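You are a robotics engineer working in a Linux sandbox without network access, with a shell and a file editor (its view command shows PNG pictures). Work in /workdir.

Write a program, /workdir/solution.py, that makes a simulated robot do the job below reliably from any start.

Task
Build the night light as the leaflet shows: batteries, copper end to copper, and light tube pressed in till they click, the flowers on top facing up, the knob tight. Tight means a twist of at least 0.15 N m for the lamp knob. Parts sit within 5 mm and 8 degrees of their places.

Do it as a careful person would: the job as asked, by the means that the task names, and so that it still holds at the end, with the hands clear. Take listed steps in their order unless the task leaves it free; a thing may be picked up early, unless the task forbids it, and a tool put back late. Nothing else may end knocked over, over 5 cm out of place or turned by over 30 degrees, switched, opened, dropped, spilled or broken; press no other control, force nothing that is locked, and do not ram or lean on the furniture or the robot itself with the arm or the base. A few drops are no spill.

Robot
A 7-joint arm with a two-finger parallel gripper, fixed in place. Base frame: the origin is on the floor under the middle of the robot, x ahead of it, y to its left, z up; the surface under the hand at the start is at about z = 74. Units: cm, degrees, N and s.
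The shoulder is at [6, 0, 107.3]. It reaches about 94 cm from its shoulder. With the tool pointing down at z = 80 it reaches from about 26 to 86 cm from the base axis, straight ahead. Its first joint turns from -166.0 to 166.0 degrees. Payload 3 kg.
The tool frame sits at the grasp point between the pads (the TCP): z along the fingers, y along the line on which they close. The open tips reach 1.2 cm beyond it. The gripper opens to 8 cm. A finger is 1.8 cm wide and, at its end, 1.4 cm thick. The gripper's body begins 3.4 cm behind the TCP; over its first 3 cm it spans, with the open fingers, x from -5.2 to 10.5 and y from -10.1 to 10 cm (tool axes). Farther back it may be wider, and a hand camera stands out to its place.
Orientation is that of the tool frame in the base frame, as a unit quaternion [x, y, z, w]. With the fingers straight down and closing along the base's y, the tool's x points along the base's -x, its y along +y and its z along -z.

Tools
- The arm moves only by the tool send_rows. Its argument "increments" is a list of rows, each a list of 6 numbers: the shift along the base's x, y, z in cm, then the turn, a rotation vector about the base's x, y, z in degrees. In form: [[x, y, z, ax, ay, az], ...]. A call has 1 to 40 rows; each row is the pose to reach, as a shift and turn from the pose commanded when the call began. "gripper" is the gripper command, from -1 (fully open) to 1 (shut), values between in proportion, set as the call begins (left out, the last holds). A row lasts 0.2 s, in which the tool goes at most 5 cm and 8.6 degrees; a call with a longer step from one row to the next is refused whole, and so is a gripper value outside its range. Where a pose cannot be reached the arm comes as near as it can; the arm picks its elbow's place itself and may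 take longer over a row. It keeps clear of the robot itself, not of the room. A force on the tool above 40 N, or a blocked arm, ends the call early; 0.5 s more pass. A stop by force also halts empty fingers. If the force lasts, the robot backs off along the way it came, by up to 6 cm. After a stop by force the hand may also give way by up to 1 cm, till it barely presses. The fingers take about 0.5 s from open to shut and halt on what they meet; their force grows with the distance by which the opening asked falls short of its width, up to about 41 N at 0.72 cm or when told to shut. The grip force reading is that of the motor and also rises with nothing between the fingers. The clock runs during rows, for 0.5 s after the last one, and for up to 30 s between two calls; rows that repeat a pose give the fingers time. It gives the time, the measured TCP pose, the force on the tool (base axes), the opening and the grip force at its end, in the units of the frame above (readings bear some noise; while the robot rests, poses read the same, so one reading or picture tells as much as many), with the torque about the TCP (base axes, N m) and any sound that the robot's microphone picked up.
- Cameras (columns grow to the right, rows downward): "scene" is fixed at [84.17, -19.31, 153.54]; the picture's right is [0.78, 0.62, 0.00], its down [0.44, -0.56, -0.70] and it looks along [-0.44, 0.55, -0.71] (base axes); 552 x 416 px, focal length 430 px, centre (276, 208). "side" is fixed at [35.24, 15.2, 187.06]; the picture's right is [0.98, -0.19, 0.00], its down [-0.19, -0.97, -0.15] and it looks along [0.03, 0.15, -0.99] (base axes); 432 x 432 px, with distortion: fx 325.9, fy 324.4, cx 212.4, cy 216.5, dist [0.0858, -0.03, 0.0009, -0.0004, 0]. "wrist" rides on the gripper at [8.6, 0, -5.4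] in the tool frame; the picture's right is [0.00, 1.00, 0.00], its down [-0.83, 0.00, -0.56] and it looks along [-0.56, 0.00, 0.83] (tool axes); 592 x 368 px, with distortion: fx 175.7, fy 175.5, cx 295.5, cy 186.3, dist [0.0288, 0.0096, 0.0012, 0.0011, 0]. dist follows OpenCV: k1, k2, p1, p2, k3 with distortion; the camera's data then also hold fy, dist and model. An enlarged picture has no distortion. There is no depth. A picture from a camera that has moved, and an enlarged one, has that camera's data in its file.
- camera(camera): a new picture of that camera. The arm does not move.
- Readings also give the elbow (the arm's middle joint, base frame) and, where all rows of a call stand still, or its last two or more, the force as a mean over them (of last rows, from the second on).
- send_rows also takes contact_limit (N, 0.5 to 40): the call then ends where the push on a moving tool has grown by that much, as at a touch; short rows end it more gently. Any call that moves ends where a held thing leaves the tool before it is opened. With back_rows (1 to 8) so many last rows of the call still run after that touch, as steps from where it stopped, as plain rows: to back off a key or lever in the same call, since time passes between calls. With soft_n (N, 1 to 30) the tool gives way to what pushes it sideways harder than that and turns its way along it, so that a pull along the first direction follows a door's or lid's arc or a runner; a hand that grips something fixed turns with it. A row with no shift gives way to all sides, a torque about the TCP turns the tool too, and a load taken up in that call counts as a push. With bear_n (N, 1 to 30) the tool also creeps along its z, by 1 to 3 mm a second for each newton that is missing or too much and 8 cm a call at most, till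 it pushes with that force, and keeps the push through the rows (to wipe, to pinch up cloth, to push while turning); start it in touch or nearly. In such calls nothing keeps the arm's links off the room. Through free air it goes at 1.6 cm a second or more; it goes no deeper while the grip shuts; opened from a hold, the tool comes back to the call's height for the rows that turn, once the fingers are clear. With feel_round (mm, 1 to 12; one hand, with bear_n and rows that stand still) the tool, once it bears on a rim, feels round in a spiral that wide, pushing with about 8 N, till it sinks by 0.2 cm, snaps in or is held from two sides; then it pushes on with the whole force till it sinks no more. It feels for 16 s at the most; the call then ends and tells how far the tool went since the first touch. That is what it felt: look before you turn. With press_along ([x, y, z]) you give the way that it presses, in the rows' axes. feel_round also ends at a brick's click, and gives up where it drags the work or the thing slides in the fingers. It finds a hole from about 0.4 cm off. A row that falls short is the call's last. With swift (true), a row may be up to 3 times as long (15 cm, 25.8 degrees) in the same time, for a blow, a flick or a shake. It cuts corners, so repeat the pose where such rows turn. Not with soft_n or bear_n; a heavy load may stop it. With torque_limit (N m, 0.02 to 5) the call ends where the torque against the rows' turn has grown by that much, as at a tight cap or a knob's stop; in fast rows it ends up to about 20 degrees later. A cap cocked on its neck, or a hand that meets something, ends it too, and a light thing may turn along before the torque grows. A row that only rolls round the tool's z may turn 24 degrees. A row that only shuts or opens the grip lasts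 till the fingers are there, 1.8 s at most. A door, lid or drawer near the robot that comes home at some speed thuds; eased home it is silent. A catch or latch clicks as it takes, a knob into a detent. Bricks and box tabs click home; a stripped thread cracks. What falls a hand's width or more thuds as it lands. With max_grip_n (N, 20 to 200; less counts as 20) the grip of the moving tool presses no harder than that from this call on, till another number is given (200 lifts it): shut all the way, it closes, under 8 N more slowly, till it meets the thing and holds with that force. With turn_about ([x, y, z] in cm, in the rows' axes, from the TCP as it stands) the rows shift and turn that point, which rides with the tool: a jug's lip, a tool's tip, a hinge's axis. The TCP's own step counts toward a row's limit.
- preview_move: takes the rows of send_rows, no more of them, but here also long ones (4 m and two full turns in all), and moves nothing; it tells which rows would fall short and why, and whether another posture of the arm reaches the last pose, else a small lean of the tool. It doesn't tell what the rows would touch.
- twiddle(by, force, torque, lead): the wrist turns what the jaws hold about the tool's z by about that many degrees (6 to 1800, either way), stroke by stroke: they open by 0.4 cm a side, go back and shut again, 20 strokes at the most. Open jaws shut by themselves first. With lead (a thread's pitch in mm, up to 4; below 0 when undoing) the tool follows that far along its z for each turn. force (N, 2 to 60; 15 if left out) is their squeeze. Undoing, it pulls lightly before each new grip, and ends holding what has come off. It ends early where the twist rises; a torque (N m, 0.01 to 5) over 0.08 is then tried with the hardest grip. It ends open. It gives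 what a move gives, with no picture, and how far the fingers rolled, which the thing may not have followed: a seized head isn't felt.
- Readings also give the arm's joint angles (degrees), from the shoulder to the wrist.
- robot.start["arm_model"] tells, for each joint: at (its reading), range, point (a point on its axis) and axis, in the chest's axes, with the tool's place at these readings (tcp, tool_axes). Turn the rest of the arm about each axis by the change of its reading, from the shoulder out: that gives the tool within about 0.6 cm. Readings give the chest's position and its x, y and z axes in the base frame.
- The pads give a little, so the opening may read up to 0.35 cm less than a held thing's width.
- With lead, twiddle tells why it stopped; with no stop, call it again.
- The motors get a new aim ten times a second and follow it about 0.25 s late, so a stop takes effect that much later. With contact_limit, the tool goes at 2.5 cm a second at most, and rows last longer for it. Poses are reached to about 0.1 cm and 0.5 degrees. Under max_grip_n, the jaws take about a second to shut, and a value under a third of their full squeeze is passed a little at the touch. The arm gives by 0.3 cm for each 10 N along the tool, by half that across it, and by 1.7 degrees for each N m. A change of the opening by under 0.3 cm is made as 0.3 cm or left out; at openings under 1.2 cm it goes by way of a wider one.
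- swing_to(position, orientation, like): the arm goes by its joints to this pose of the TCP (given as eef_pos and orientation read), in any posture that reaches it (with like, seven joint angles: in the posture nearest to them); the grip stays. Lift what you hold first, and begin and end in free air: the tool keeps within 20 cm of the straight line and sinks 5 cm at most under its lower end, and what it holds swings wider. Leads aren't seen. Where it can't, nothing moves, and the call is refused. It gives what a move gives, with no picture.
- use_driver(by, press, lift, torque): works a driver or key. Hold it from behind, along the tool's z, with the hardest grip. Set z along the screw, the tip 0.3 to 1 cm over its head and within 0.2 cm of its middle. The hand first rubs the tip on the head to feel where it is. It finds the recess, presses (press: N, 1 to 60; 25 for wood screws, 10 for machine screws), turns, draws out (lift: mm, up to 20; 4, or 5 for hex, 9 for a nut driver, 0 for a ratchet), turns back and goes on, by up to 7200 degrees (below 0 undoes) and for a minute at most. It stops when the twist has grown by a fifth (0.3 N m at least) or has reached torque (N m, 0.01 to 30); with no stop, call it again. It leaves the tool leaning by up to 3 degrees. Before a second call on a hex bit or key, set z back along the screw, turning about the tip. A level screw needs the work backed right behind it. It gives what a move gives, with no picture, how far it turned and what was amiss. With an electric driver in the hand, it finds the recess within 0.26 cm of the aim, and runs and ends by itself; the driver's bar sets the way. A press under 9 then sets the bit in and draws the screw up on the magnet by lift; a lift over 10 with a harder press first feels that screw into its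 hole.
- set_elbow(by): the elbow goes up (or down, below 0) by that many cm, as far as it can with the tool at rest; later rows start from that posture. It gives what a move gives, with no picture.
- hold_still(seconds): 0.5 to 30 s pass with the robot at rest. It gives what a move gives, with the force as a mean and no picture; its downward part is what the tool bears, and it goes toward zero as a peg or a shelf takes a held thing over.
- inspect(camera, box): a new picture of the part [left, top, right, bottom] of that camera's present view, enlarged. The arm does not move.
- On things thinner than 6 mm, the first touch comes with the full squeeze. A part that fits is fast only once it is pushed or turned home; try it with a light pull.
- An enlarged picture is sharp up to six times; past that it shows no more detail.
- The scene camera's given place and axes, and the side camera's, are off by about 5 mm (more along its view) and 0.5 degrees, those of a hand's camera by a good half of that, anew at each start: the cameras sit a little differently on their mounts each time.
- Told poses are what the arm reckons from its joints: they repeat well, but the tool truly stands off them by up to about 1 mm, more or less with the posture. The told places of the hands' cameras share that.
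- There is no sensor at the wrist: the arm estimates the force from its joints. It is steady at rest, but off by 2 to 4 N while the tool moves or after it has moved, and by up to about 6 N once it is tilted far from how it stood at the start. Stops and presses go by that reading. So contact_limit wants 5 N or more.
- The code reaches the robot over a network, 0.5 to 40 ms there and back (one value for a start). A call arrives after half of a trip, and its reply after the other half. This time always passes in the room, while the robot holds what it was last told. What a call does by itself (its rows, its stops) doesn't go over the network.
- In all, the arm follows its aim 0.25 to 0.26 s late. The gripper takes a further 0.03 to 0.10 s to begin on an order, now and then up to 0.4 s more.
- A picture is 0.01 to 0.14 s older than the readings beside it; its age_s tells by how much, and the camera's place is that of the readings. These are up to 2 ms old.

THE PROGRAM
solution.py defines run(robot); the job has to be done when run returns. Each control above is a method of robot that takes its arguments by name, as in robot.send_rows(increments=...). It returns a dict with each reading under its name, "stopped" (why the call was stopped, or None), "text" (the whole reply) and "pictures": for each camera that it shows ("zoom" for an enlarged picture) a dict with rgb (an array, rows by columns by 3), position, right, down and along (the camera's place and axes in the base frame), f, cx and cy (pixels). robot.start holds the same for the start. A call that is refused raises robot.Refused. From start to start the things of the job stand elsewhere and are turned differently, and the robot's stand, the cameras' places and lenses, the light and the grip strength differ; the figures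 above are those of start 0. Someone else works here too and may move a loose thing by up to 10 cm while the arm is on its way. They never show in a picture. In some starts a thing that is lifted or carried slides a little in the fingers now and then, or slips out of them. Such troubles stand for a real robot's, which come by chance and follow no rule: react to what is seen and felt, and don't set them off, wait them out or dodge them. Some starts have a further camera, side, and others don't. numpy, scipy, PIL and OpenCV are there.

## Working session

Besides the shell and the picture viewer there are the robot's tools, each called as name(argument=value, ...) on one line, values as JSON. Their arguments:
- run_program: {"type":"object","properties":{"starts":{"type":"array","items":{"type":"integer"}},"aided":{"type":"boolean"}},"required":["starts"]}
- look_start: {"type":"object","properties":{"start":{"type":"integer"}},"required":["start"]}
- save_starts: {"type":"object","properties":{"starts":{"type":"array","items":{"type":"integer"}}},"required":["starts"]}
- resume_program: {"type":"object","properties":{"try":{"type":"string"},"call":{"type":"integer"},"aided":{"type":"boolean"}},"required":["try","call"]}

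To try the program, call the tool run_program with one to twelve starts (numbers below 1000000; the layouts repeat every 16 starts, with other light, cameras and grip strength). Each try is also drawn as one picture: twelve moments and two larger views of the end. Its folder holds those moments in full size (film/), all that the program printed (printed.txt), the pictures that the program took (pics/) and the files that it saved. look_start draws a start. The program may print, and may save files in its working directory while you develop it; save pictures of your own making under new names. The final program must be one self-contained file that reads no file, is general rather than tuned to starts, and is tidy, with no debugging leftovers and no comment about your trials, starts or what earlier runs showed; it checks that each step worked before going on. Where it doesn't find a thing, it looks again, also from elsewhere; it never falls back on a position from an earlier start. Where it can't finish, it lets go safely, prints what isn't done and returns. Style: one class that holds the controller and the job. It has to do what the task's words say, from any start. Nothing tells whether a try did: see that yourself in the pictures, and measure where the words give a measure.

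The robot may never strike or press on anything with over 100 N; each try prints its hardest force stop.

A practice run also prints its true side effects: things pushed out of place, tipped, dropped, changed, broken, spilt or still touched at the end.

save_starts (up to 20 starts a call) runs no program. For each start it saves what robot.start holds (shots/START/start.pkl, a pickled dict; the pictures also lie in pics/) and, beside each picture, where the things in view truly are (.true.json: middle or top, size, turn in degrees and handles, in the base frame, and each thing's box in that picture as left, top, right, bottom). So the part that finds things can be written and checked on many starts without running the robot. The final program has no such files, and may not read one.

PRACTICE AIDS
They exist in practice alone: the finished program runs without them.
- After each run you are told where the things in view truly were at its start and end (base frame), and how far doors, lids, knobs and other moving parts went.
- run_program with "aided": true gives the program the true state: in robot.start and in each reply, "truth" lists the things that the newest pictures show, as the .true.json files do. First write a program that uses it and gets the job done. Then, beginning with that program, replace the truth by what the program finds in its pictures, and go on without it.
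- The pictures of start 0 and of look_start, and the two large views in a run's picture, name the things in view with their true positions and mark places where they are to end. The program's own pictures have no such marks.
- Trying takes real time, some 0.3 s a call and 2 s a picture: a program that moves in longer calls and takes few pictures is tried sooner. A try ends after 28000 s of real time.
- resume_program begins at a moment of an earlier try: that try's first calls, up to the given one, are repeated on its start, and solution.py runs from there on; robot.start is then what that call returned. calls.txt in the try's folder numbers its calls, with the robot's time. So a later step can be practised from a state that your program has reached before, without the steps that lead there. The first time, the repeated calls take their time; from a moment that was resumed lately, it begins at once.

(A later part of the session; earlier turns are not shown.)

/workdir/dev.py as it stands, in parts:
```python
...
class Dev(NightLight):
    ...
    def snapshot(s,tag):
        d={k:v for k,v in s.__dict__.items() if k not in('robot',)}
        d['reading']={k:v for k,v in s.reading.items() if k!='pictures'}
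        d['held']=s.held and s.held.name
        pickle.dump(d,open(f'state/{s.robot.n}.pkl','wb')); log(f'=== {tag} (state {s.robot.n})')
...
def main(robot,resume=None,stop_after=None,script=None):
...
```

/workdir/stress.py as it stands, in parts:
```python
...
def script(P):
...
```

run_program(starts=[48,49,50,51,52,53,54,55,56,59,60,61], aided=true)

```text
start 48: the program ran to its end; ended at 39 s after 38 calls; force stops 0; side effects: none; picture: runs/030_start48/film.png
truly, at the start (base frame, cm): lamp foot middle [46.0, 50.6, 76.7], turned -118.0 degrees; battery cover middle [27.0, 64.3, 76.7], turned 143.0 degrees; red ring middle [55.2, 15.3, 75.7], turned 160.0 degrees; mirror disc middle [64.7, 10.0, 81.2], turned -44.0 degrees; orange ring middle [59.4, 42.2, 74.9], turned 59.0 degrees; mirror disc middle [68.6, 14.1, 81.2], turned -44.0 degrees; yellow ring middle [60.2, 7.7, 75.4], turned 100.0 degrees; mirror disc middle [72.5, 18.1, 81.2], turned -44.0 degrees; green ring middle [62.7, 31.6, 75.7], turned 0.0 degrees; mirror disc middle [76.4, 22.1, 81.2], turned -44.0 degrees; blue ring middle [57.6, 20.6, 75.7], turned 24.0 degrees; violet flower disc middle [80.3, 26.2, 81.2], turned -44.0 degrees; fibre washer middle [10.5, 64.2, 75.9], turned -49.0 degrees; lamp battery middle [3.9, 63.1, 75.5], turned -20.0 degrees; lamp battery middle [7.4, 69.3, 75.5], turned -89.0 degrees; light tube middle [18.6, 57.3, 81.3], turned -49.0 degrees
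truly, at the end (base frame, cm): lamp foot middle [46.0, 50.6, 76.7], turned -118.0 degrees; battery cover middle [27.0, 64.3, 76.7], turned 143.0 degrees; red ring middle [55.2, 15.3, 75.7], turned 160.0 degrees; mirror disc middle [64.7, 10.0, 81.2], turned -44.0 degrees; orange ring middle [59.4, 42.2, 74.9], turned 59.0 degrees; mirror disc middle [68.6, 14.1, 81.2], turned -44.0 degrees; yellow ring middle [60.2, 7.7, 75.4], turned 100.0 degrees; mirror disc middle [72.5, 18.1, 81.2], turned -44.0 degrees; green ring middle [62.7, 31.6, 75.7], turned 0.0 degrees; mirror disc middle [76.4, 22.1, 81.2], turned -44.0 degrees; blue ring middle [57.6, 20.6, 75.7], turned 24.0 degrees; violet flower disc middle [80.3, 26.2, 81.2], turned -44.0 degrees; fibre washer middle [10.5, 64.2, 75.9], turned -49.0 degrees; lamp battery middle [3.9, 63.1, 75.5], turned -20.0 degrees; lamp battery middle [7.4, 69.3, 75.5], turned -89.0 degrees; light tube middle [18.6, 57.3, 81.3], turned -49.0 degrees
drops,first battery,washer,orange ring,yellow ring
moves,orange ring,cover,lamp,second battery
ew; s.build()
                 ~~~~~~~^^
  File "/workdir/job.py", line 1654, in build
    all(self.attempt(part.name, self.do, part) for part in STEPS[len(self.built):])
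    ~~~^^^^^^^^^^^^^^^^^^^^^^^^^^^^^^^^^^^^^^^^^^^^^^^^^^^^^^^^^^^^^^^^^^^^^^^^^^^^
  File "/workdir/job.py", line 1654, in <genexpr>
    all(self.attempt(part.name, self.do, part) for part in STEPS[len(self.built):])
        ~~~~~~~~~~~~^^^^^^^^^^^^^^^^^^^^^^^^^^
  File "/workdir/job.py", line 1634, in attempt
    work(*arguments)
    ~~~~^^^^^^^^^^^^
  File "/workdir/dev.py", line 85, in do
    s.snapshot('do '+part.name)
    ~~~~~~~~~~^^^^^^^^^^^^^^^^^
  File "/workdir/dev.py", line 75, in snapshot
    pickle.dump(d,open(f'state/{s.robot.n}.pkl','wb')); log(f'=== {tag} (state {s.robot.n})')
    ~~~~~~~~~~~^^^^^^^^^^^^^^^^^^^^^^^^^^^^^^^^^^^^^^^
AttributeError: Can't get local object 'script.<locals>.go.<locals>.new'

calls 38 time 34.1

start 49: the program ran to its end; ended at 39 s after 41 calls; force stops 0; side effects: none; picture: runs/030_start49/film.png
truly, at the start (base frame, cm): lamp foot middle [54.9, 55.3, 76.7], turned -71.0 degrees; battery cover middle [8.1, 77.9, 76.7], turned 46.0 degrees; red ring middle [62.4, 35.0, 75.4], turned 120.0 degrees; mirror disc middle [69.0, 12.8, 81.2], turned -41.0 degrees; orange ring middle [69.2, 53.1, 74.9], turned -43.0 degrees; mirror disc middle [72.6, 17.0, 81.2], turned -41.0 degrees; yellow ring middle [65.4, 23.3, 75.7], turned 92.0 degrees; mirror disc middle [76.3, 21.3, 81.2], turned -41.0 degrees; green ring middle [70.7, 30.8, 75.7], turned 116.0 degrees; mirror disc middle [79.9, 25.5, 81.2], turned -41.0 degrees; blue ring middle [66.8, 38.5, 75.7], turned 75.0 degrees; violet flower disc middle [83.5, 29.8, 81.2], turned -41.0 degrees; fibre washer middle [17.6, 71.7, 75.9], turned -41.0 degrees; lamp battery middle [34.4, 72.6, 75.5], turned -56.0 degrees; lamp battery middle [25.0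, 74.5, 75.5], turned -20.0 degrees; light tube middle [26.5, 65.9, 81.3], turned -41.0 degrees
truly, at the end (base frame, cm): lamp foot middle [54.9, 55.3, 76.7], turned -71.0 degrees; battery cover middle [8.1, 77.9, 76.7], turned 46.0 degrees; red ring middle [62.4, 35.0, 75.4], turned 120.0 degrees; mirror disc middle [69.0, 12.8, 81.2], turned -41.0 degrees; orange ring middle [69.2, 53.1, 74.9], turned -43.0 degrees; mirror disc middle [72.6, 17.0, 81.2], turned -41.0 degrees; yellow ring middle [65.4, 23.3, 75.7], turned 92.0 degrees; mirror disc middle [76.3, 21.3, 81.2], turned -41.0 degrees; green ring middle [70.7, 30.8, 75.7], turned 116.0 degrees; mirror disc middle [79.9, 25.5, 81.2], turned -41.0 degrees; blue ring middle [66.8, 38.5, 75.7], turned 75.0 degrees; violet flower disc middle [83.5, 29.8, 81.2], turned -41.0 degrees; fibre washer middle [17.6, 71.7, 75.9], turned -41.0 degrees; lamp battery middle [34.4, 72.6, 75.5], turned -56.0 degrees; lamp battery middle [25.0, 74.5, 75.5], turned -20.0 degrees; light tube middle [26.5, 65.9, 81.3], turned -41.0 degrees
drops,first battery,orange ring,yellow ring
moves,first battery,red ring,lamp,tube
ew; s.build()
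                 ~~~~~~~^^
  File "/workdir/job.py", line 1654, in build
    all(self.attempt(part.name, self.do, part) for part in STEPS[len(self.built):])
    ~~~^^^^^^^^^^^^^^^^^^^^^^^^^^^^^^^^^^^^^^^^^^^^^^^^^^^^^^^^^^^^^^^^^^^^^^^^^^^^
  File "/workdir/job.py", line 1654, in <genexpr>
    all(self.attempt(part.name, self.do, part) for part in STEPS[len(self.built):])
        ~~~~~~~~~~~~^^^^^^^^^^^^^^^^^^^^^^^^^^
  File "/workdir/job.py", line 1634, in attempt
    work(*arguments)
    ~~~~^^^^^^^^^^^^
  File "/workdir/dev.py", line 85, in do
    s.snapshot('do '+part.name)
    ~~~~~~~~~~^^^^^^^^^^^^^^^^^
  File "/workdir/dev.py", line 75, in snapshot
    pickle.dump(d,open(f'state/{s.robot.n}.pkl','wb')); log(f'=== {tag} (state {s.robot.n})')
    ~~~~~~~~~~~^^^^^^^^^^^^^^^^^^^^^^^^^^^^^^^^^^^^^^^
AttributeError: Can't get local object 'script.<locals>.go.<locals>.new'

calls 41 time 33.7

start 50: the program ran to its end; ended at 47 s after 44 calls; force stops 0; side effects: none; picture: runs/030_start50/film.png
truly, at the start (base frame, cm): lamp foot middle [43.3, 59.1, 76.7], turned 43.0 degrees; battery cover middle [19.0, 82.6, 76.7], turned 156.0 degrees; red ring middle [61.7, 37.1, 75.7], turned 8.0 degrees; mirror disc middle [62.2, 13.2, 81.2], turned -45.0 degrees; orange ring middle [65.9, 45.0, 75.4], turned -83.0 degrees; mirror disc middle [66.1, 17.2, 81.2], turned -45.0 degrees; yellow ring middle [45.9, 23.0, 75.4], turned 153.0 degrees; mirror disc middle [70.0, 21.1, 81.2], turned -45.0 degrees; green ring middle [53.2, 19.0, 75.7], turned -95.0 degrees; mirror disc middle [74.0, 25.1, 81.2], turned -45.0 degrees; blue ring middle [64.3, 30.8, 75.7], turned 50.0 degrees; violet flower disc middle [77.9, 29.1, 81.2], turned -45.0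 degrees; fibre washer middle [17.0, 66.6, 75.9], turned -47.0 degrees; lamp battery middle [26.1, 73.7, 75.5], turned 161.0 degrees; lamp battery middle [31.2, 68.9, 75.5], turned 121.0 degrees; light tube middle [25.3, 60.0, 81.3], turned -47.0 degrees
truly, at the end (base frame, cm): lamp foot middle [43.3, 59.1, 76.7], turned 43.0 degrees; battery cover middle [19.0, 82.6, 76.7], turned 156.0 degrees; red ring middle [61.7, 37.1, 75.7], turned 8.0 degrees; mirror disc middle [62.2, 13.2, 81.2], turned -45.0 degrees; orange ring middle [65.9, 45.0, 75.4], turned -83.0 degrees; mirror disc middle [66.1, 17.2, 81.2], turned -45.0 degrees; yellow ring middle [45.9, 23.0, 75.4], turned 153.0 degrees; mirror disc middle [70.0, 21.1, 81.2], turned -45.0 degrees; green ring middle [53.2, 19.0, 75.7], turned -95.0 degrees; mirror disc middle [74.0, 25.1, 81.2], turned -45.0 degrees; blue ring middle [64.3, 30.8, 75.7], turned 50.0 degrees; violet flower disc middle [77.9, 29.1, 81.2], turned -45.0 degrees; fibre washer middle [17.0, 66.6, 75.9], turned -47.0 degrees; lamp battery middle [26.1, 73.7, 75.5], turned 161.0 degrees; lamp battery middle [31.2, 68.9, 75.5], turned 121.0 degrees; light tube middle [25.3, 60.0, 81.3], turned -47.0 degrees
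drops,first battery,tube,washer,knob,orange ring,green ring
moves,orange ring,blue ring,lamp,None
ew; s.build()
                 ~~~~~~~^^
  File "/workdir/job.py", line 1654, in build
    all(self.attempt(part.name, self.do, part) for part in STEPS[len(self.built):])
    ~~~^^^^^^^^^^^^^^^^^^^^^^^^^^^^^^^^^^^^^^^^^^^^^^^^^^^^^^^^^^^^^^^^^^^^^^^^^^^^
  File "/workdir/job.py", line 1654, in <genexpr>
    all(self.attempt(part.name, self.do, part) for part in STEPS[len(self.built):])
        ~~~~~~~~~~~~^^^^^^^^^^^^^^^^^^^^^^^^^^
  File "/workdir/job.py", line 1634, in attempt
    work(*arguments)
    ~~~~^^^^^^^^^^^^
  File "/workdir/dev.py", line 85, in do
    s.snapshot('do '+part.name)
    ~~~~~~~~~~^^^^^^^^^^^^^^^^^
  File "/workdir/dev.py", line 75, in snapshot
    pickle.dump(d,open(f'state/{s.robot.n}.pkl','wb')); log(f'=== {tag} (state {s.robot.n})')
    ~~~~~~~~~~~^^^^^^^^^^^^^^^^^^^^^^^^^^^^^^^^^^^^^^^
AttributeError: Can't get local object 'script.<locals>.go.<locals>.new'

calls 44 time 47.0

start 51: the program ran to its end; ended at 39 s after 39 calls; force stops 0; side effects: none; picture: runs/030_start51/film.png
truly, at the start (base frame, cm): lamp foot middle [49.2, 37.4, 76.7], turned 54.0 degrees; battery cover middle [13.3, 73.6, 76.7], turned 29.0 degrees; red ring middle [50.2, 7.3, 75.7], turned -168.0 degrees; mirror disc middle [57.5, 0.9, 81.2], turned -45.0 degrees; orange ring middle [76.4, 25.9, 74.9], turned -54.0 degrees; mirror disc middle [61.5, 4.8, 81.2], turned -45.0 degrees; yellow ring middle [42.8, 11.3, 75.7], turned 105.0 degrees; mirror disc middle [65.5, 8.7, 81.2], turned -45.0 degrees; green ring middle [51.9, 18.7, 75.7], turned 99.0 degrees; mirror disc middle [69.4, 12.7, 81.2], turned -45.0 degrees; blue ring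 middle [56.3, -3.2, 75.7], turned 43.0 degrees; violet flower disc middle [73.4, 16.6, 81.2], turned -45.0 degrees; fibre washer middle [12.0, 60.7, 75.9], turned -46.0 degrees; lamp battery middle [12.4, 44.0, 75.5], turned 119.0 degrees; lamp battery middle [25.5, 56.3, 75.5], turned 91.0 degrees; light tube middle [20.3, 54.2, 81.3], turned -46.0 degrees
truly, at the end (base frame, cm): lamp foot middle [49.2, 37.4, 76.7], turned 54.0 degrees; battery cover middle [13.3, 73.6, 76.7], turned 29.0 degrees; red ring middle [50.2, 7.3, 75.7], turned -168.0 degrees; mirror disc middle [57.5, 0.9, 81.2], turned -45.0 degrees; orange ring middle [76.4, 25.9, 74.9], turned -54.0 degrees; mirror disc middle [61.5, 4.8, 81.2], turned -45.0 degrees; yellow ring middle [42.8, 11.3, 75.7], turned 105.0 degrees; mirror disc middle [65.5, 8.7, 81.2], turned -45.0 degrees; green ring middle [51.9, 18.7, 75.7], turned 99.0 degrees; mirror disc middle [69.4, 12.7, 81.2], turned -45.0 degrees; blue ring middle [56.3, -3.2, 75.7], turned 43.0 degrees; violet flower disc middle [73.4, 16.6, 81.2], turned -45.0 degrees; fibre washer middle [12.0, 60.7, 75.9], turned -46.0 degrees; lamp battery middle [12.4, 44.0, 75.5], turned 119.0 degrees; lamp battery middle [25.5, 56.3, 75.5], turned 91.0 degrees; light tube middle [20.3, 54.2, 81.3], turned -46.0 degrees
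drops,first battery,washer,knob,yellow ring,blue ring
moves,blue ring,cover,lamp,washer
ew; s.build()
                 ~~~~~~~^^
  File "/workdir/job.py", line 1654, in build
    all(self.attempt(part.name, self.do, part) for part in STEPS[len(self.built):])
    ~~~^^^^^^^^^^^^^^^^^^^^^^^^^^^^^^^^^^^^^^^^^^^^^^^^^^^^^^^^^^^^^^^^^^^^^^^^^^^^
  File "/workdir/job.py", line 1654, in <genexpr>
    all(self.attempt(part.name, self.do, part) for part in STEPS[len(self.built):])
        ~~~~~~~~~~~~^^^^^^^^^^^^^^^^^^^^^^^^^^
  File "/workdir/job.py", line 1634, in attempt
    work(*arguments)
    ~~~~^^^^^^^^^^^^
  File "/workdir/dev.py", line 85, in do
    s.snapshot('do '+part.name)
    ~~~~~~~~~~^^^^^^^^^^^^^^^^^
  File "/workdir/dev.py", line 75, in snapshot
    pickle.dump(d,open(f'state/{s.robot.n}.pkl','wb')); log(f'=== {tag} (state {s.robot.n})')
    ~~~~~~~~~~~^^^^^^^^^^^^^^^^^^^^^^^^^^^^^^^^^^^^^^^
AttributeError: Can't get local object 'script.<locals>.go.<locals>.new'

calls 39 time 34.3

start 52: the program ran to its end; ended at 37 s after 39 calls; force stops 0; side effects: none; picture: runs/030_start52/film.png
truly, at the start (base frame, cm): lamp foot middle [60.6, 40.6, 76.7], turned -108.0 degrees; battery cover middle [31.5, 68.5, 76.7], turned -55.0 degrees; red ring middle [67.2, 18.7, 75.7], turned 133.0 degrees; mirror disc middle [67.7, 5.8, 81.2], turned -45.0 degrees; orange ring middle [78.5, 35.7, 75.4], turned -115.0 degrees; mirror disc middle [71.6, 9.8, 81.2], turned -45.0 degrees; yellow ring middle [63.1, 15.2, 75.7], turned -20.0 degrees; mirror disc middle [75.6, 13.7, 81.2], turned -45.0 degrees; green ring middle [69.5, 23.3, 75.7], turned -125.0 degrees; mirror disc middle [79.6, 17.7, 81.2], turned -45.0 degrees; blue ring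 middle [57.5, 8.9, 75.4], turned -32.0 degrees; violet flower disc middle [83.5, 21.6, 81.2], turned -45.0 degrees; fibre washer middle [25.2, 59.3, 75.9], turned -39.0 degrees; lamp battery middle [19.9, 70.0, 75.5], turned 158.0 degrees; lamp battery middle [21.5, 48.7, 75.5], turned 147.0 degrees; light tube middle [34.3, 53.9, 81.3], turned -39.0 degrees
truly, at the end (base frame, cm): lamp foot middle [60.6, 40.6, 76.7], turned -108.0 degrees; battery cover middle [31.5, 68.5, 76.7], turned -55.0 degrees; red ring middle [67.2, 18.7, 75.7], turned 133.0 degrees; mirror disc middle [67.7, 5.8, 81.2], turned -45.0 degrees; orange ring middle [78.5, 35.7, 75.4], turned -115.0 degrees; mirror disc middle [71.6, 9.8, 81.2], turned -45.0 degrees; yellow ring middle [63.1, 15.2, 75.7], turned -20.0 degrees; mirror disc middle [75.6, 13.7, 81.2], turned -45.0 degrees; green ring middle [69.5, 23.3, 75.7], turned -125.0 degrees; mirror disc middle [79.6, 17.7, 81.2], turned -45.0 degrees; blue ring middle [57.5, 8.9, 75.4], turned -32.0 degrees; violet flower disc middle [83.5, 21.6, 81.2], turned -45.0 degrees; fibre washer middle [25.2, 59.3, 75.9], turned -39.0 degrees; lamp battery middle [19.9, 70.0, 75.5], turned 158.0 degrees; lamp battery middle [21.5, 48.7, 75.5], turned 147.0 degrees; light tube middle [34.3, 53.9, 81.3], turned -39.0 degrees
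drops,tube,washer,green ring,orange ring
moves,red ring,knob,lamp,second battery
ew; s.build()
                 ~~~~~~~^^
  File "/workdir/job.py", line 1654, in build
    all(self.attempt(part.name, self.do, part) for part in STEPS[len(self.built):])
    ~~~^^^^^^^^^^^^^^^^^^^^^^^^^^^^^^^^^^^^^^^^^^^^^^^^^^^^^^^^^^^^^^^^^^^^^^^^^^^^
  File "/workdir/job.py", line 1654, in <genexpr>
    all(self.attempt(part.name, self.do, part) for part in STEPS[len(self.built):])
        ~~~~~~~~~~~~^^^^^^^^^^^^^^^^^^^^^^^^^^
  File "/workdir/job.py", line 1634, in attempt
    work(*arguments)
    ~~~~^^^^^^^^^^^^
  File "/workdir/dev.py", line 85, in do
    s.snapshot('do '+part.name)
    ~~~~~~~~~~^^^^^^^^^^^^^^^^^
  File "/workdir/dev.py", line 75, in snapshot
    pickle.dump(d,open(f'state/{s.robot.n}.pkl','wb')); log(f'=== {tag} (state {s.robot.n})')
    ~~~~~~~~~~~^^^^^^^^^^^^^^^^^^^^^^^^^^^^^^^^^^^^^^^
AttributeError: Can't get local object 'script.<locals>.go.<locals>.new'

calls 39 time 32.2

start 53: the program ran to its end; ended at 39 s after 39 calls; force stops 0; side effects: none; picture: runs/030_start53/film.png
truly, at the start (base frame, cm): lamp foot middle [48.2, 46.4, 76.7], turned -1.0 degrees; battery cover middle [21.8, 82.3, 76.7], turned 86.0 degrees; red ring middle [56.0, 23.2, 75.7], turned 103.0 degrees; mirror disc middle [66.1, 7.8, 81.2], turned -40.0 degrees; orange ring middle [73.1, 34.4, 75.7], turned -40.0 degrees; mirror disc middle [69.7, 12.0, 81.2], turned -40.0 degrees; yellow ring middle [65.3, 32.8, 75.7], turned 101.0 degrees; mirror disc middle [73.4, 16.3, 81.2], turned -40.0 degrees; green ring middle [63.9, 22.0, 75.7], turned -139.0 degrees; mirror disc middle [77.0, 20.6, 81.2], turned -40.0 degrees; blue ring middle [58.2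, 9.4, 75.7], turned 80.0 degrees; violet flower disc middle [80.6, 24.8, 81.2], turned -40.0 degrees; fibre washer middle [16.5, 65.5, 75.9], turned -48.0 degrees; lamp battery middle [12.8, 63.5, 75.5], turned 35.0 degrees; lamp battery middle [7.5, 69.2, 75.5], turned 102.0 degrees; light tube middle [24.6, 58.6, 81.3], turned -48.0 degrees
truly, at the end (base frame, cm): lamp foot middle [48.2, 46.4, 76.7], turned -1.0 degrees; battery cover middle [21.8, 82.3, 76.7], turned 86.0 degrees; red ring middle [56.0, 23.2, 75.7], turned 103.0 degrees; mirror disc middle [66.1, 7.8, 81.2], turned -40.0 degrees; orange ring middle [73.1, 34.4, 75.7], turned -40.0 degrees; mirror disc middle [69.7, 12.0, 81.2], turned -40.0 degrees; yellow ring middle [65.3, 32.8, 75.7], turned 101.0 degrees; mirror disc middle [73.4, 16.3, 81.2], turned -40.0 degrees; green ring middle [63.9, 22.0, 75.7], turned -139.0 degrees; mirror disc middle [77.0, 20.6, 81.2], turned -40.0 degrees; blue ring middle [58.2, 9.4, 75.7], turned 80.0 degrees; violet flower disc middle [80.6, 24.8, 81.2], turned -40.0 degrees; fibre washer middle [16.5, 65.5, 75.9], turned -48.0 degrees; lamp battery middle [12.8, 63.5, 75.5], turned 35.0 degrees; lamp battery middle [7.5, 69.2, 75.5], turned 102.0 degrees; light tube middle [24.6, 58.6, 81.3], turned -48.0 degrees
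drops,tube,washer,yellow ring,green ring
moves,orange ring,cover,lamp,mirror disc 3
ew; s.build()
                 ~~~~~~~^^
  File "/workdir/job.py", line 1654, in build
    all(self.attempt(part.name, self.do, part) for part in STEPS[len(self.built):])
    ~~~^^^^^^^^^^^^^^^^^^^^^^^^^^^^^^^^^^^^^^^^^^^^^^^^^^^^^^^^^^^^^^^^^^^^^^^^^^^^
  File "/workdir/job.py", line 1654, in <genexpr>
    all(self.attempt(part.name, self.do, part) for part in STEPS[len(self.built):])
        ~~~~~~~~~~~~^^^^^^^^^^^^^^^^^^^^^^^^^^
  File "/workdir/job.py", line 1634, in attempt
    work(*arguments)
    ~~~~^^^^^^^^^^^^
  File "/workdir/dev.py", line 85, in do
    s.snapshot('do '+part.name)
    ~~~~~~~~~~^^^^^^^^^^^^^^^^^
  File "/workdir/dev.py", line 75, in snapshot
    pickle.dump(d,open(f'state/{s.robot.n}.pkl','wb')); log(f'=== {tag} (state {s.robot.n})')
    ~~~~~~~~~~~^^^^^^^^^^^^^^^^^^^^^^^^^^^^^^^^^^^^^^^
AttributeError: Can't get local object 'script.<locals>.go.<locals>.new'

calls 39 time 33.5

start 54: the program ran to its end; ended at 45 s after 43 calls; force stops 0; side effects: none; picture: runs/030_start54/film.png
truly, at the start (base frame, cm): lamp foot middle [48.6, 49.3, 76.7], turned 124.0 degrees; battery cover middle [17.0, 74.6, 76.7], turned -100.0 degrees; red ring middle [47.7, 26.6, 75.7], turned 125.0 degrees; mirror disc middle [58.4, 10.5, 81.2], turned -41.0 degrees; orange ring middle [67.2, 37.4, 75.7], turned 70.0 degrees; mirror disc middle [62.1, 14.7, 81.2], turned -41.0 degrees; yellow ring middle [53.1, 10.8, 75.7], turned -27.0 degrees; mirror disc middle [65.8, 19.0, 81.2], turned -41.0 degrees; green ring middle [60.5, 28.3, 75.7], turned -114.0 degrees; mirror disc middle [69.4, 23.2, 81.2], turned -41.0 degrees; blue ring middle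 [55.8, 22.0, 75.7], turned -173.0 degrees; violet flower disc middle [73.1, 27.4, 81.2], turned -41.0 degrees; fibre washer middle [13.6, 62.4, 75.9], turned -43.0 degrees; lamp battery middle [7.0, 62.3, 75.5], turned -132.0 degrees; lamp battery middle [17.9, 54.8, 75.5], turned -125.0 degrees; light tube middle [22.4, 56.4, 81.3], turned -43.0 degrees
truly, at the end (base frame, cm): lamp foot middle [48.6, 49.3, 76.7], turned 124.0 degrees; battery cover middle [17.0, 74.6, 76.7], turned -100.0 degrees; red ring middle [47.7, 26.6, 75.7], turned 125.0 degrees; mirror disc middle [58.4, 10.5, 81.2], turned -41.0 degrees; orange ring middle [67.2, 37.4, 75.7], turned 70.0 degrees; mirror disc middle [62.1, 14.7, 81.2], turned -41.0 degrees; yellow ring middle [53.1, 10.8, 75.7], turned -27.0 degrees; mirror disc middle [65.8, 19.0, 81.2], turned -41.0 degrees; green ring middle [60.5, 28.3, 75.7], turned -114.0 degrees; mirror disc middle [69.4, 23.2, 81.2], turned -41.0 degrees; blue ring middle [55.8, 22.0, 75.7], turned -173.0 degrees; violet flower disc middle [73.1, 27.4, 81.2], turned -41.0 degrees; fibre washer middle [13.6, 62.4, 75.9], turned -43.0 degrees; lamp battery middle [7.0, 62.3, 75.5], turned -132.0 degrees; lamp battery middle [17.9, 54.8, 75.5], turned -125.0 degrees; light tube middle [22.4, 56.4, 81.3], turned -43.0 degrees
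drops,tube,knob,blue ring,yellow ring
moves,cover,blue ring,lamp,first battery
ew; s.build()
                 ~~~~~~~^^
  File "/workdir/job.py", line 1654, in build
    all(self.attempt(part.name, self.do, part) for part in STEPS[len(self.built):])
    ~~~^^^^^^^^^^^^^^^^^^^^^^^^^^^^^^^^^^^^^^^^^^^^^^^^^^^^^^^^^^^^^^^^^^^^^^^^^^^^
  File "/workdir/job.py", line 1654, in <genexpr>
    all(self.attempt(part.name, self.do, part) for part in STEPS[len(self.built):])
        ~~~~~~~~~~~~^^^^^^^^^^^^^^^^^^^^^^^^^^
  File "/workdir/job.py", line 1634, in attempt
    work(*arguments)
    ~~~~^^^^^^^^^^^^
  File "/workdir/dev.py", line 85, in do
    s.snapshot('do '+part.name)
    ~~~~~~~~~~^^^^^^^^^^^^^^^^^
  File "/workdir/dev.py", line 75, in snapshot
    pickle.dump(d,open(f'state/{s.robot.n}.pkl','wb')); log(f'=== {tag} (state {s.robot.n})')
    ~~~~~~~~~~~^^^^^^^^^^^^^^^^^^^^^^^^^^^^^^^^^^^^^^^
AttributeError: Can't get local object 'script.<locals>.go.<locals>.new'

calls 43 time 38.7

start 55: the program ran to its end; ended at 43 s after 39 calls; force stops 0; side effects: none; picture: runs/030_start55/film.png
truly, at the start (base frame, cm): lamp foot middle [50.1, 39.7, 76.7], turned -98.0 degrees; battery cover middle [27.8, 73.7, 76.5], turned -41.0 degrees; red ring middle [70.1, -8.3, 75.7], turned -7.0 degrees; mirror disc middle [67.7, -1.3, 81.2], turned -45.0 degrees; orange ring middle [76.8, 33.1, 74.9], turned -48.0 degrees; mirror disc middle [71.6, 2.7, 81.2], turned -45.0 degrees; yellow ring middle [62.6, 8.5, 75.7], turned 19.0 degrees; mirror disc middle [75.6, 6.7, 81.2], turned -45.0 degrees; green ring middle [71.1, 17.5, 75.7], turned 20.0 degrees; mirror disc middle [79.6, 10.6, 81.2], turned -45.0 degrees; blue ring middle [53.1, 10.0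, 75.7], turned -172.0 degrees; violet flower disc middle [83.5, 14.6, 81.2], turned -45.0 degrees; fibre washer middle [22.3, 53.3, 75.9], turned -48.0 degrees; lamp battery middle [19.8, 62.4, 75.5], turned 58.0 degrees; lamp battery middle [43.9, 47.4, 74.7], turned 129.0 degrees; light tube middle [30.5, 46.5, 81.3], turned -48.0 degrees
truly, at the end (base frame, cm): lamp foot middle [50.1, 39.7, 76.7], turned -98.0 degrees; battery cover middle [27.8, 73.7, 76.5], turned -41.0 degrees; red ring middle [70.1, -8.3, 75.7], turned -7.0 degrees; mirror disc middle [67.7, -1.3, 81.2], turned -45.0 degrees; orange ring middle [76.8, 33.1, 74.9], turned -48.0 degrees; mirror disc middle [71.6, 2.7, 81.2], turned -45.0 degrees; yellow ring middle [62.6, 8.5, 75.7], turned 19.0 degrees; mirror disc middle [75.6, 6.7, 81.2], turned -45.0 degrees; green ring middle [71.1, 17.5, 75.7], turned 20.0 degrees; mirror disc middle [79.6, 10.6, 81.2], turned -45.0 degrees; blue ring middle [53.1, 10.0, 75.7], turned -172.0 degrees; violet flower disc middle [83.5, 14.6, 81.2], turned -45.0 degrees; fibre washer middle [22.3, 53.3, 75.9], turned -48.0 degrees; lamp battery middle [19.8, 62.4, 75.5], turned 58.0 degrees; lamp battery middle [43.9, 47.4, 74.7], turned 129.0 degrees; light tube middle [30.5, 46.5, 81.3], turned -48.0 degrees
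drops,tube,washer,blue ring,red ring
moves,knob,green ring,lamp,mirror disc 4
ew; s.build()
                 ~~~~~~~^^
  File "/workdir/job.py", line 1654, in build
    all(self.attempt(part.name, self.do, part) for part in STEPS[len(self.built):])
    ~~~^^^^^^^^^^^^^^^^^^^^^^^^^^^^^^^^^^^^^^^^^^^^^^^^^^^^^^^^^^^^^^^^^^^^^^^^^^^^
  File "/workdir/job.py", line 1654, in <genexpr>
    all(self.attempt(part.name, self.do, part) for part in STEPS[len(self.built):])
        ~~~~~~~~~~~~^^^^^^^^^^^^^^^^^^^^^^^^^^
  File "/workdir/job.py", line 1634, in attempt
    work(*arguments)
    ~~~~^^^^^^^^^^^^
  File "/workdir/dev.py", line 85, in do
    s.snapshot('do '+part.name)
    ~~~~~~~~~~^^^^^^^^^^^^^^^^^
  File "/workdir/dev.py", line 75, in snapshot
    pickle.dump(d,open(f'state/{s.robot.n}.pkl','wb')); log(f'=== {tag} (state {s.robot.n})')
    ~~~~~~~~~~~^^^^^^^^^^^^^^^^^^^^^^^^^^^^^^^^^^^^^^^
AttributeError: Can't get local object 'script.<locals>.go.<locals>.new'

calls 39 time 38.7

start 56: the program ran to its end; ended at 40 s after 41 calls; force stops 0; side effects: none; picture: runs/030_start56/film.png
truly, at the start (base frame, cm): lamp foot middle [39.6, 50.5, 76.7], turned -83.0 degrees; battery cover middle [16.6, 84.6, 76.7], turned -169.0 degrees; red ring middle [41.2, 18.8, 75.7], turned -59.0 degrees; mirror disc middle [53.3, 9.9, 81.2], turned -50.0 degrees; orange ring middle [77.8, 44.8, 74.9], turned 64.0 degrees; mirror disc middle [57.6, 13.5, 81.2], turned -50.0 degrees; yellow ring middle [44.8, 14.7, 75.7], turned -140.0 degrees; mirror disc middle [61.8, 17.1, 81.2], turned -50.0 degrees; green ring middle [53.0, 22.8, 75.7], turned 151.0 degrees; mirror disc middle [66.1, 20.8, 81.2], turned -50.0 degrees; blue ring middle [45.8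, 21.2, 75.7], turned -17.0 degrees; violet flower disc middle [70.4, 24.4, 81.2], turned -50.0 degrees; fibre washer middle [14.5, 66.6, 75.9], turned -47.0 degrees; lamp battery middle [27.2, 64.3, 75.5], turned 153.0 degrees; lamp battery middle [9.2, 74.1, 75.5], turned 19.0 degrees; light tube middle [22.8, 60.0, 81.3], turned -47.0 degrees
truly, at the end (base frame, cm): lamp foot middle [39.6, 50.5, 76.7], turned -83.0 degrees; battery cover middle [16.6, 84.6, 76.7], turned -169.0 degrees; red ring middle [41.2, 18.8, 75.7], turned -59.0 degrees; mirror disc middle [53.3, 9.9, 81.2], turned -50.0 degrees; orange ring middle [77.8, 44.8, 74.9], turned 64.0 degrees; mirror disc middle [57.6, 13.5, 81.2], turned -50.0 degrees; yellow ring middle [44.8, 14.7, 75.7], turned -140.0 degrees; mirror disc middle [61.8, 17.1, 81.2], turned -50.0 degrees; green ring middle [53.0, 22.8, 75.7], turned 151.0 degrees; mirror disc middle [66.1, 20.8, 81.2], turned -50.0 degrees; blue ring middle [45.8, 21.2, 75.7], turned -17.0 degrees; violet flower disc middle [70.4, 24.4, 81.2], turned -50.0 degrees; fibre washer middle [14.5, 66.6, 75.9], turned -47.0 degrees; lamp battery middle [27.2, 64.3, 75.5], turned 153.0 degrees; lamp battery middle [9.2, 74.1, 75.5], turned 19.0 degrees; light tube middle [22.8, 60.0, 81.3], turned -47.0 degrees
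drops,tube,washer,red ring,orange ring
moves,blue ring,cover,lamp,green ring
ew; s.build()
                 ~~~~~~~^^
  File "/workdir/job.py", line 1654, in build
    all(self.attempt(part.name, self.do, part) for part in STEPS[len(self.built):])
    ~~~^^^^^^^^^^^^^^^^^^^^^^^^^^^^^^^^^^^^^^^^^^^^^^^^^^^^^^^^^^^^^^^^^^^^^^^^^^^^
  File "/workdir/job.py", line 1654, in <genexpr>
    all(self.attempt(part.name, self.do, part) for part in STEPS[len(self.built):])
        ~~~~~~~~~~~~^^^^^^^^^^^^^^^^^^^^^^^^^^
  File "/workdir/job.py", line 1634, in attempt
    work(*arguments)
    ~~~~^^^^^^^^^^^^
  File "/workdir/dev.py", line 85, in do
    s.snapshot('do '+part.name)
    ~~~~~~~~~~^^^^^^^^^^^^^^^^^
  File "/workdir/dev.py", line 75, in snapshot
    pickle.dump(d,open(f'state/{s.robot.n}.pkl','wb')); log(f'=== {tag} (state {s.robot.n})')
    ~~~~~~~~~~~^^^^^^^^^^^^^^^^^^^^^^^^^^^^^^^^^^^^^^^
AttributeError: Can't get local object 'script.<locals>.go.<locals>.new'

calls 41 time 34.1

start 59: the program ran to its end; ended at 39 s after 39 calls; force stops 0; side effects: none; picture: runs/030_start59/film.png
truly, at the start (base frame, cm): lamp foot middle [48.8, 42.1, 76.7], turned 141.0 degrees; battery cover middle [10.8, 79.9, 76.7], turned 35.0 degrees; red ring middle [54.8, 24.4, 75.7], turned -152.0 degrees; mirror disc middle [56.7, 10.7, 81.2], turned -45.0 degrees; orange ring middle [82.4, 44.0, 74.9], turned 4.0 degrees; mirror disc middle [60.6, 14.7, 81.2], turned -45.0 degrees; yellow ring middle [43.8, 22.3, 75.7], turned 179.0 degrees; mirror disc middle [64.6, 18.7, 81.2], turned -45.0 degrees; green ring middle [57.2, 29.3, 75.7], turned 163.0 degrees; mirror disc middle [68.5, 22.7, 81.2], turned -45.0 degrees; blue ring middle [49.7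, 18.1, 75.7], turned 48.0 degrees; violet flower disc middle [72.5, 26.7, 81.2], turned -45.0 degrees; fibre washer middle [13.7, 64.7, 75.9], turned -38.0 degrees; lamp battery middle [15.8, 50.1, 75.5], turned -116.0 degrees; lamp battery middle [30.2, 63.3, 75.5], turned 106.0 degrees; light tube middle [22.9, 59.4, 81.3], turned -38.0 degrees
truly, at the end (base frame, cm): lamp foot middle [48.8, 42.1, 76.7], turned 141.0 degrees; battery cover middle [10.8, 79.9, 76.7], turned 35.0 degrees; red ring middle [54.8, 24.4, 75.7], turned -152.0 degrees; mirror disc middle [56.7, 10.7, 81.2], turned -45.0 degrees; orange ring middle [82.4, 44.0, 74.9], turned 4.0 degrees; mirror disc middle [60.6, 14.7, 81.2], turned -45.0 degrees; yellow ring middle [43.8, 22.3, 75.7], turned 179.0 degrees; mirror disc middle [64.6, 18.7, 81.2], turned -45.0 degrees; green ring middle [57.2, 29.3, 75.7], turned 163.0 degrees; mirror disc middle [68.5, 22.7, 81.2], turned -45.0 degrees; blue ring middle [49.7, 18.1, 75.7], turned 48.0 degrees; violet flower disc middle [72.5, 26.7, 81.2], turned -45.0 degrees; fibre washer middle [13.7, 64.7, 75.9], turned -38.0 degrees; lamp battery middle [15.8, 50.1, 75.5], turned -116.0 degrees; lamp battery middle [30.2, 63.3, 75.5], turned 106.0 degrees; light tube middle [22.9, 59.4, 81.3], turned -38.0 degrees
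drops,first battery,knob,green ring,orange ring
moves,knob,cover,lamp,mirror disc 2
ew; s.build()
                 ~~~~~~~^^
  File "/workdir/job.py", line 1654, in build
    all(self.attempt(part.name, self.do, part) for part in STEPS[len(self.built):])
    ~~~^^^^^^^^^^^^^^^^^^^^^^^^^^^^^^^^^^^^^^^^^^^^^^^^^^^^^^^^^^^^^^^^^^^^^^^^^^^^
  File "/workdir/job.py", line 1654, in <genexpr>
    all(self.attempt(part.name, self.do, part) for part in STEPS[len(self.built):])
        ~~~~~~~~~~~~^^^^^^^^^^^^^^^^^^^^^^^^^^
  File "/workdir/job.py", line 1634, in attempt
    work(*arguments)
    ~~~~^^^^^^^^^^^^
  File "/workdir/dev.py", line 85, in do
    s.snapshot('do '+part.name)
    ~~~~~~~~~~^^^^^^^^^^^^^^^^^
  File "/workdir/dev.py", line 75, in snapshot
    pickle.dump(d,open(f'state/{s.robot.n}.pkl','wb')); log(f'=== {tag} (state {s.robot.n})')
    ~~~~~~~~~~~^^^^^^^^^^^^^^^^^^^^^^^^^^^^^^^^^^^^^^^
AttributeError: Can't get local object 'script.<locals>.go.<locals>.new'

calls 39 time 34.4

start 60: the program ran to its end; ended at 39 s after 40 calls; force stops 0; side effects: none; picture: runs/030_start60/film.png
truly, at the start (base frame, cm): lamp foot middle [43.7, 59.1, 76.7], turned 97.0 degrees; battery cover middle [26.3, 79.0, 76.7], turned 137.0 degrees; red ring middle [65.4, 11.7, 75.7], turned -128.0 degrees; mirror disc middle [66.0, 15.9, 81.2], turned -52.0 degrees; orange ring middle [65.0, 49.3, 74.9], turned 45.0 degrees; mirror disc middle [70.4, 19.3, 81.2], turned -52.0 degrees; yellow ring middle [53.7, 25.2, 75.7], turned 157.0 degrees; mirror disc middle [74.8, 22.8, 81.2], turned -52.0 degrees; green ring middle [65.8, 29.4, 75.7], turned 14.0 degrees; mirror disc middle [79.2, 26.3, 81.2], turned -52.0 degrees; blue ring middle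 [57.2, 32.4, 75.7], turned 82.0 degrees; violet flower disc middle [83.6, 29.8, 81.2], turned -52.0 degrees; fibre washer middle [17.0, 73.1, 75.9], turned -44.0 degrees; lamp battery middle [13.5, 62.3, 75.5], turned 0.0 degrees; lamp battery middle [4.2, 75.2, 75.5], turned -109.0 degrees; light tube middle [25.6, 66.9, 81.3], turned -44.0 degrees
truly, at the end (base frame, cm): lamp foot middle [43.7, 59.1, 76.7], turned 97.0 degrees; battery cover middle [26.3, 79.0, 76.7], turned 137.0 degrees; red ring middle [65.4, 11.7, 75.7], turned -128.0 degrees; mirror disc middle [66.0, 15.9, 81.2], turned -52.0 degrees; orange ring middle [65.0, 49.3, 74.9], turned 45.0 degrees; mirror disc middle [70.4, 19.3, 81.2], turned -52.0 degrees; yellow ring middle [53.7, 25.2, 75.7], turned 157.0 degrees; mirror disc middle [74.8, 22.8, 81.2], turned -52.0 degrees; green ring middle [65.8, 29.4, 75.7], turned 14.0 degrees; mirror disc middle [79.2, 26.3, 81.2], turned -52.0 degrees; blue ring middle [57.2, 32.4, 75.7], turned 82.0 degrees; violet flower disc middle [83.6, 29.8, 81.2], turned -52.0 degrees; fibre washer middle [17.0, 73.1, 75.9], turned -44.0 degrees; lamp battery middle [13.5, 62.3, 75.5], turned 0.0 degrees; lamp battery middle [4.2, 75.2, 75.5], turned -109.0 degrees; light tube middle [25.6, 66.9, 81.3], turned -44.0 degrees
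drops,second battery,washer,red ring,orange ring
moves,red ring,cover,lamp,mirror disc 4
ew; s.build()
                 ~~~~~~~^^
  File "/workdir/job.py", line 1654, in build
    all(self.attempt(part.name, self.do, part) for part in STEPS[len(self.built):])
    ~~~^^^^^^^^^^^^^^^^^^^^^^^^^^^^^^^^^^^^^^^^^^^^^^^^^^^^^^^^^^^^^^^^^^^^^^^^^^^^
  File "/workdir/job.py", line 1654, in <genexpr>
    all(self.attempt(part.name, self.do, part) for part in STEPS[len(self.built):])
        ~~~~~~~~~~~~^^^^^^^^^^^^^^^^^^^^^^^^^^
  File "/workdir/job.py", line 1634, in attempt
    work(*arguments)
    ~~~~^^^^^^^^^^^^
  File "/workdir/dev.py", line 85, in do
    s.snapshot('do '+part.name)
    ~~~~~~~~~~^^^^^^^^^^^^^^^^^
  File "/workdir/dev.py", line 75, in snapshot
    pickle.dump(d,open(f'state/{s.robot.n}.pkl','wb')); log(f'=== {tag} (state {s.robot.n})')
    ~~~~~~~~~~~^^^^^^^^^^^^^^^^^^^^^^^^^^^^^^^^^^^^^^^
AttributeError: Can't get local object 'script.<locals>.go.<locals>.new'

calls 40 time 34.3

start 61: the program ran to its end; ended at 39 s after 41 calls; force stops 0; side effects: none; picture: runs/030_start61/film.png
truly, at the start (base frame, cm): lamp foot middle [55.9, 51.5, 76.7], turned -147.0 degrees; battery cover middle [20.6, 81.1, 76.7], turned 63.0 degrees; red ring middle [64.4, 5.6, 75.4], turned 81.0 degrees; mirror disc middle [65.6, 11.6, 81.2], turned -47.0 degrees; orange ring middle [71.7, 41.5, 75.7], turned 136.0 degrees; mirror disc middle [69.7, 15.4, 81.2], turned -47.0 degrees; yellow ring middle [62.7, 29.6, 75.7], turned -50.0 degrees; mirror disc middle [73.8, 19.2, 81.2], turned -47.0 degrees; green ring middle [57.9, 19.3, 75.7], turned -149.0 degrees; mirror disc middle [77.9, 23.1, 81.2], turned -47.0 degrees; blue ring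 middle [59.4, 12.6, 75.7], turned -160.0 degrees; violet flower disc middle [82.0, 26.9, 81.2], turned -47.0 degrees; fibre washer middle [20.5, 66.6, 75.9], turned -52.0 degrees; lamp battery middle [24.9, 63.3, 75.5], turned 44.0 degrees; lamp battery middle [11.4, 70.0, 75.5], turned 60.0 degrees; light tube middle [28.2, 59.3, 81.3], turned -52.0 degrees
truly, at the end (base frame, cm): lamp foot middle [55.9, 51.5, 76.7], turned -147.0 degrees; battery cover middle [20.6, 81.1, 76.7], turned 63.0 degrees; red ring middle [64.4, 5.6, 75.4], turned 81.0 degrees; mirror disc middle [65.6, 11.6, 81.2], turned -47.0 degrees; orange ring middle [71.7, 41.5, 75.7], turned 136.0 degrees; mirror disc middle [69.7, 15.4, 81.2], turned -47.0 degrees; yellow ring middle [62.7, 29.6, 75.7], turned -50.0 degrees; mirror disc middle [73.8, 19.2, 81.2], turned -47.0 degrees; green ring middle [57.9, 19.3, 75.7], turned -149.0 degrees; mirror disc middle [77.9, 23.1, 81.2], turned -47.0 degrees; blue ring middle [59.4, 12.6, 75.7], turned -160.0 degrees; violet flower disc middle [82.0, 26.9, 81.2], turned -47.0 degrees; fibre washer middle [20.5, 66.6, 75.9], turned -52.0 degrees; lamp battery middle [24.9, 63.3, 75.5], turned 44.0 degrees; lamp battery middle [11.4, 70.0, 75.5], turned 60.0 degrees; light tube middle [28.2, 59.3, 81.3], turned -52.0 degrees
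drops,washer,knob,green ring,blue ring
moves,second battery,cover,lamp,mirror disc 2
ew; s.build()
                 ~~~~~~~^^
  File "/workdir/job.py", line 1654, in build
    all(self.attempt(part.name, self.do, part) for part in STEPS[len(self.built):])
    ~~~^^^^^^^^^^^^^^^^^^^^^^^^^^^^^^^^^^^^^^^^^^^^^^^^^^^^^^^^^^^^^^^^^^^^^^^^^^^^
  File "/workdir/job.py", line 1654, in <genexpr>
    all(self.attempt(part.name, self.do, part) for part in STEPS[len(self.built):])
        ~~~~~~~~~~~~^^^^^^^^^^^^^^^^^^^^^^^^^^
  File "/workdir/job.py", line 1634, in attempt
    work(*arguments)
    ~~~~^^^^^^^^^^^^
  File "/workdir/dev.py", line 85, in do
    s.snapshot('do '+part.name)
    ~~~~~~~~~~^^^^^^^^^^^^^^^^^
  File "/workdir/dev.py", line 75, in snapshot
    pickle.dump(d,open(f'state/{s.robot.n}.pkl','wb')); log(f'=== {tag} (state {s.robot.n})')
    ~~~~~~~~~~~^^^^^^^^^^^^^^^^^^^^^^^^^^^^^^^^^^^^^^^
AttributeError: Can't get local object 'script.<locals>.go.<locals>.new'

calls 41 time 33.6
```

```bash
cd /workdir; sed -i "s/if k not in('robot',)}/if k not in('robot','fetch')}/" dev.py; cat synth1.txt; cp solution.py stresssol.py; cat > solution.py <<'E'
import sys
sys.path.insert(0,'/workdir')
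import dev,stress
def run(robot):
    dev.main(robot,stop_after=1,script=stress.script(dict(drop={'first battery':1},rings=2,moves=9,lamp=.6)))
E
```

```text
0 first battery: room 1.42 cost 5.4 aside 24s
1  23s
2  24s
3  16s
4  15s
5  192s
6 first battery: room 0.81 cost 7.9 aside 83s
```

run_program(starts=[48], aided=true)

```text
start 48: the program ran to its end; ended at 108 s after 96 calls; force stops 0; side effects: none; picture: runs/031_start48/film.png
truly, at the start (base frame, cm): lamp foot middle [46.0, 50.6, 76.7], turned -118.0 degrees; battery cover middle [27.0, 64.3, 76.7], turned 143.0 degrees; red ring middle [55.2, 15.3, 75.7], turned 160.0 degrees; mirror disc middle [64.7, 10.0, 81.2], turned -44.0 degrees; orange ring middle [59.4, 42.2, 74.9], turned 59.0 degrees; mirror disc middle [68.6, 14.1, 81.2], turned -44.0 degrees; yellow ring middle [60.2, 7.7, 75.4], turned 100.0 degrees; mirror disc middle [72.5, 18.1, 81.2], turned -44.0 degrees; green ring middle [62.7, 31.6, 75.7], turned 0.0 degrees; mirror disc middle [76.4, 22.1, 81.2], turned -44.0 degrees; blue ring middle [57.6, 20.6, 75.7], turned 24.0 degrees; violet flower disc middle [80.3, 26.2, 81.2], turned -44.0 degrees; fibre washer middle [10.5, 64.2, 75.9], turned -49.0 degrees; lamp battery middle [3.9, 63.1, 75.5], turned -20.0 degrees; lamp battery middle [7.4, 69.3, 75.5], turned -89.0 degrees; light tube middle [18.6, 57.3, 81.3], turned -49.0 degrees
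truly, at the end (base frame, cm): lamp foot middle [46.0, 50.6, 76.7], turned -118.0 degrees; battery cover middle [27.0, 64.3, 76.7], turned 143.0 degrees; red ring middle [55.2, 15.3, 75.7], turned 160.0 degrees; mirror disc middle [64.7, 10.0, 81.2], turned -44.0 degrees; orange ring middle [59.4, 42.2, 74.9], turned 59.0 degrees; mirror disc middle [68.6, 14.1, 81.2], turned -44.0 degrees; yellow ring middle [60.2, 7.7, 75.4], turned 100.0 degrees; mirror disc middle [72.5, 18.1, 81.2], turned -44.0 degrees; green ring middle [62.7, 31.6, 75.7], turned 0.0 degrees; mirror disc middle [76.4, 22.1, 81.2], turned -44.0 degrees; blue ring middle [57.6, 20.6, 75.7], turned 24.0 degrees; violet flower disc middle [80.3, 26.2, 81.2], turned -44.0 degrees; fibre washer middle [10.5, 64.2, 75.9], turned -48.0 degrees; lamp battery middle [4.0, 63.0, 75.5], turned -20.0 degrees; lamp battery middle [47.6, 53.5, 76.6], turned 61.0 degrees; light tube middle [18.6, 57.3, 81.3], turned -49.0 degrees
drops,first battery,blue ring,orange ring
moves,second battery,yellow ring,green ring,orange ring,first battery,knob,cover,blue ring,red ring,lamp,None
first battery: it slipped out of the fingers
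stopped as asked
calls 96 time 107.7
```

```bash
cd /workdir; cp stresssol.py solution.py; rm -rf runs/030_*
```

```text
(no output)
```

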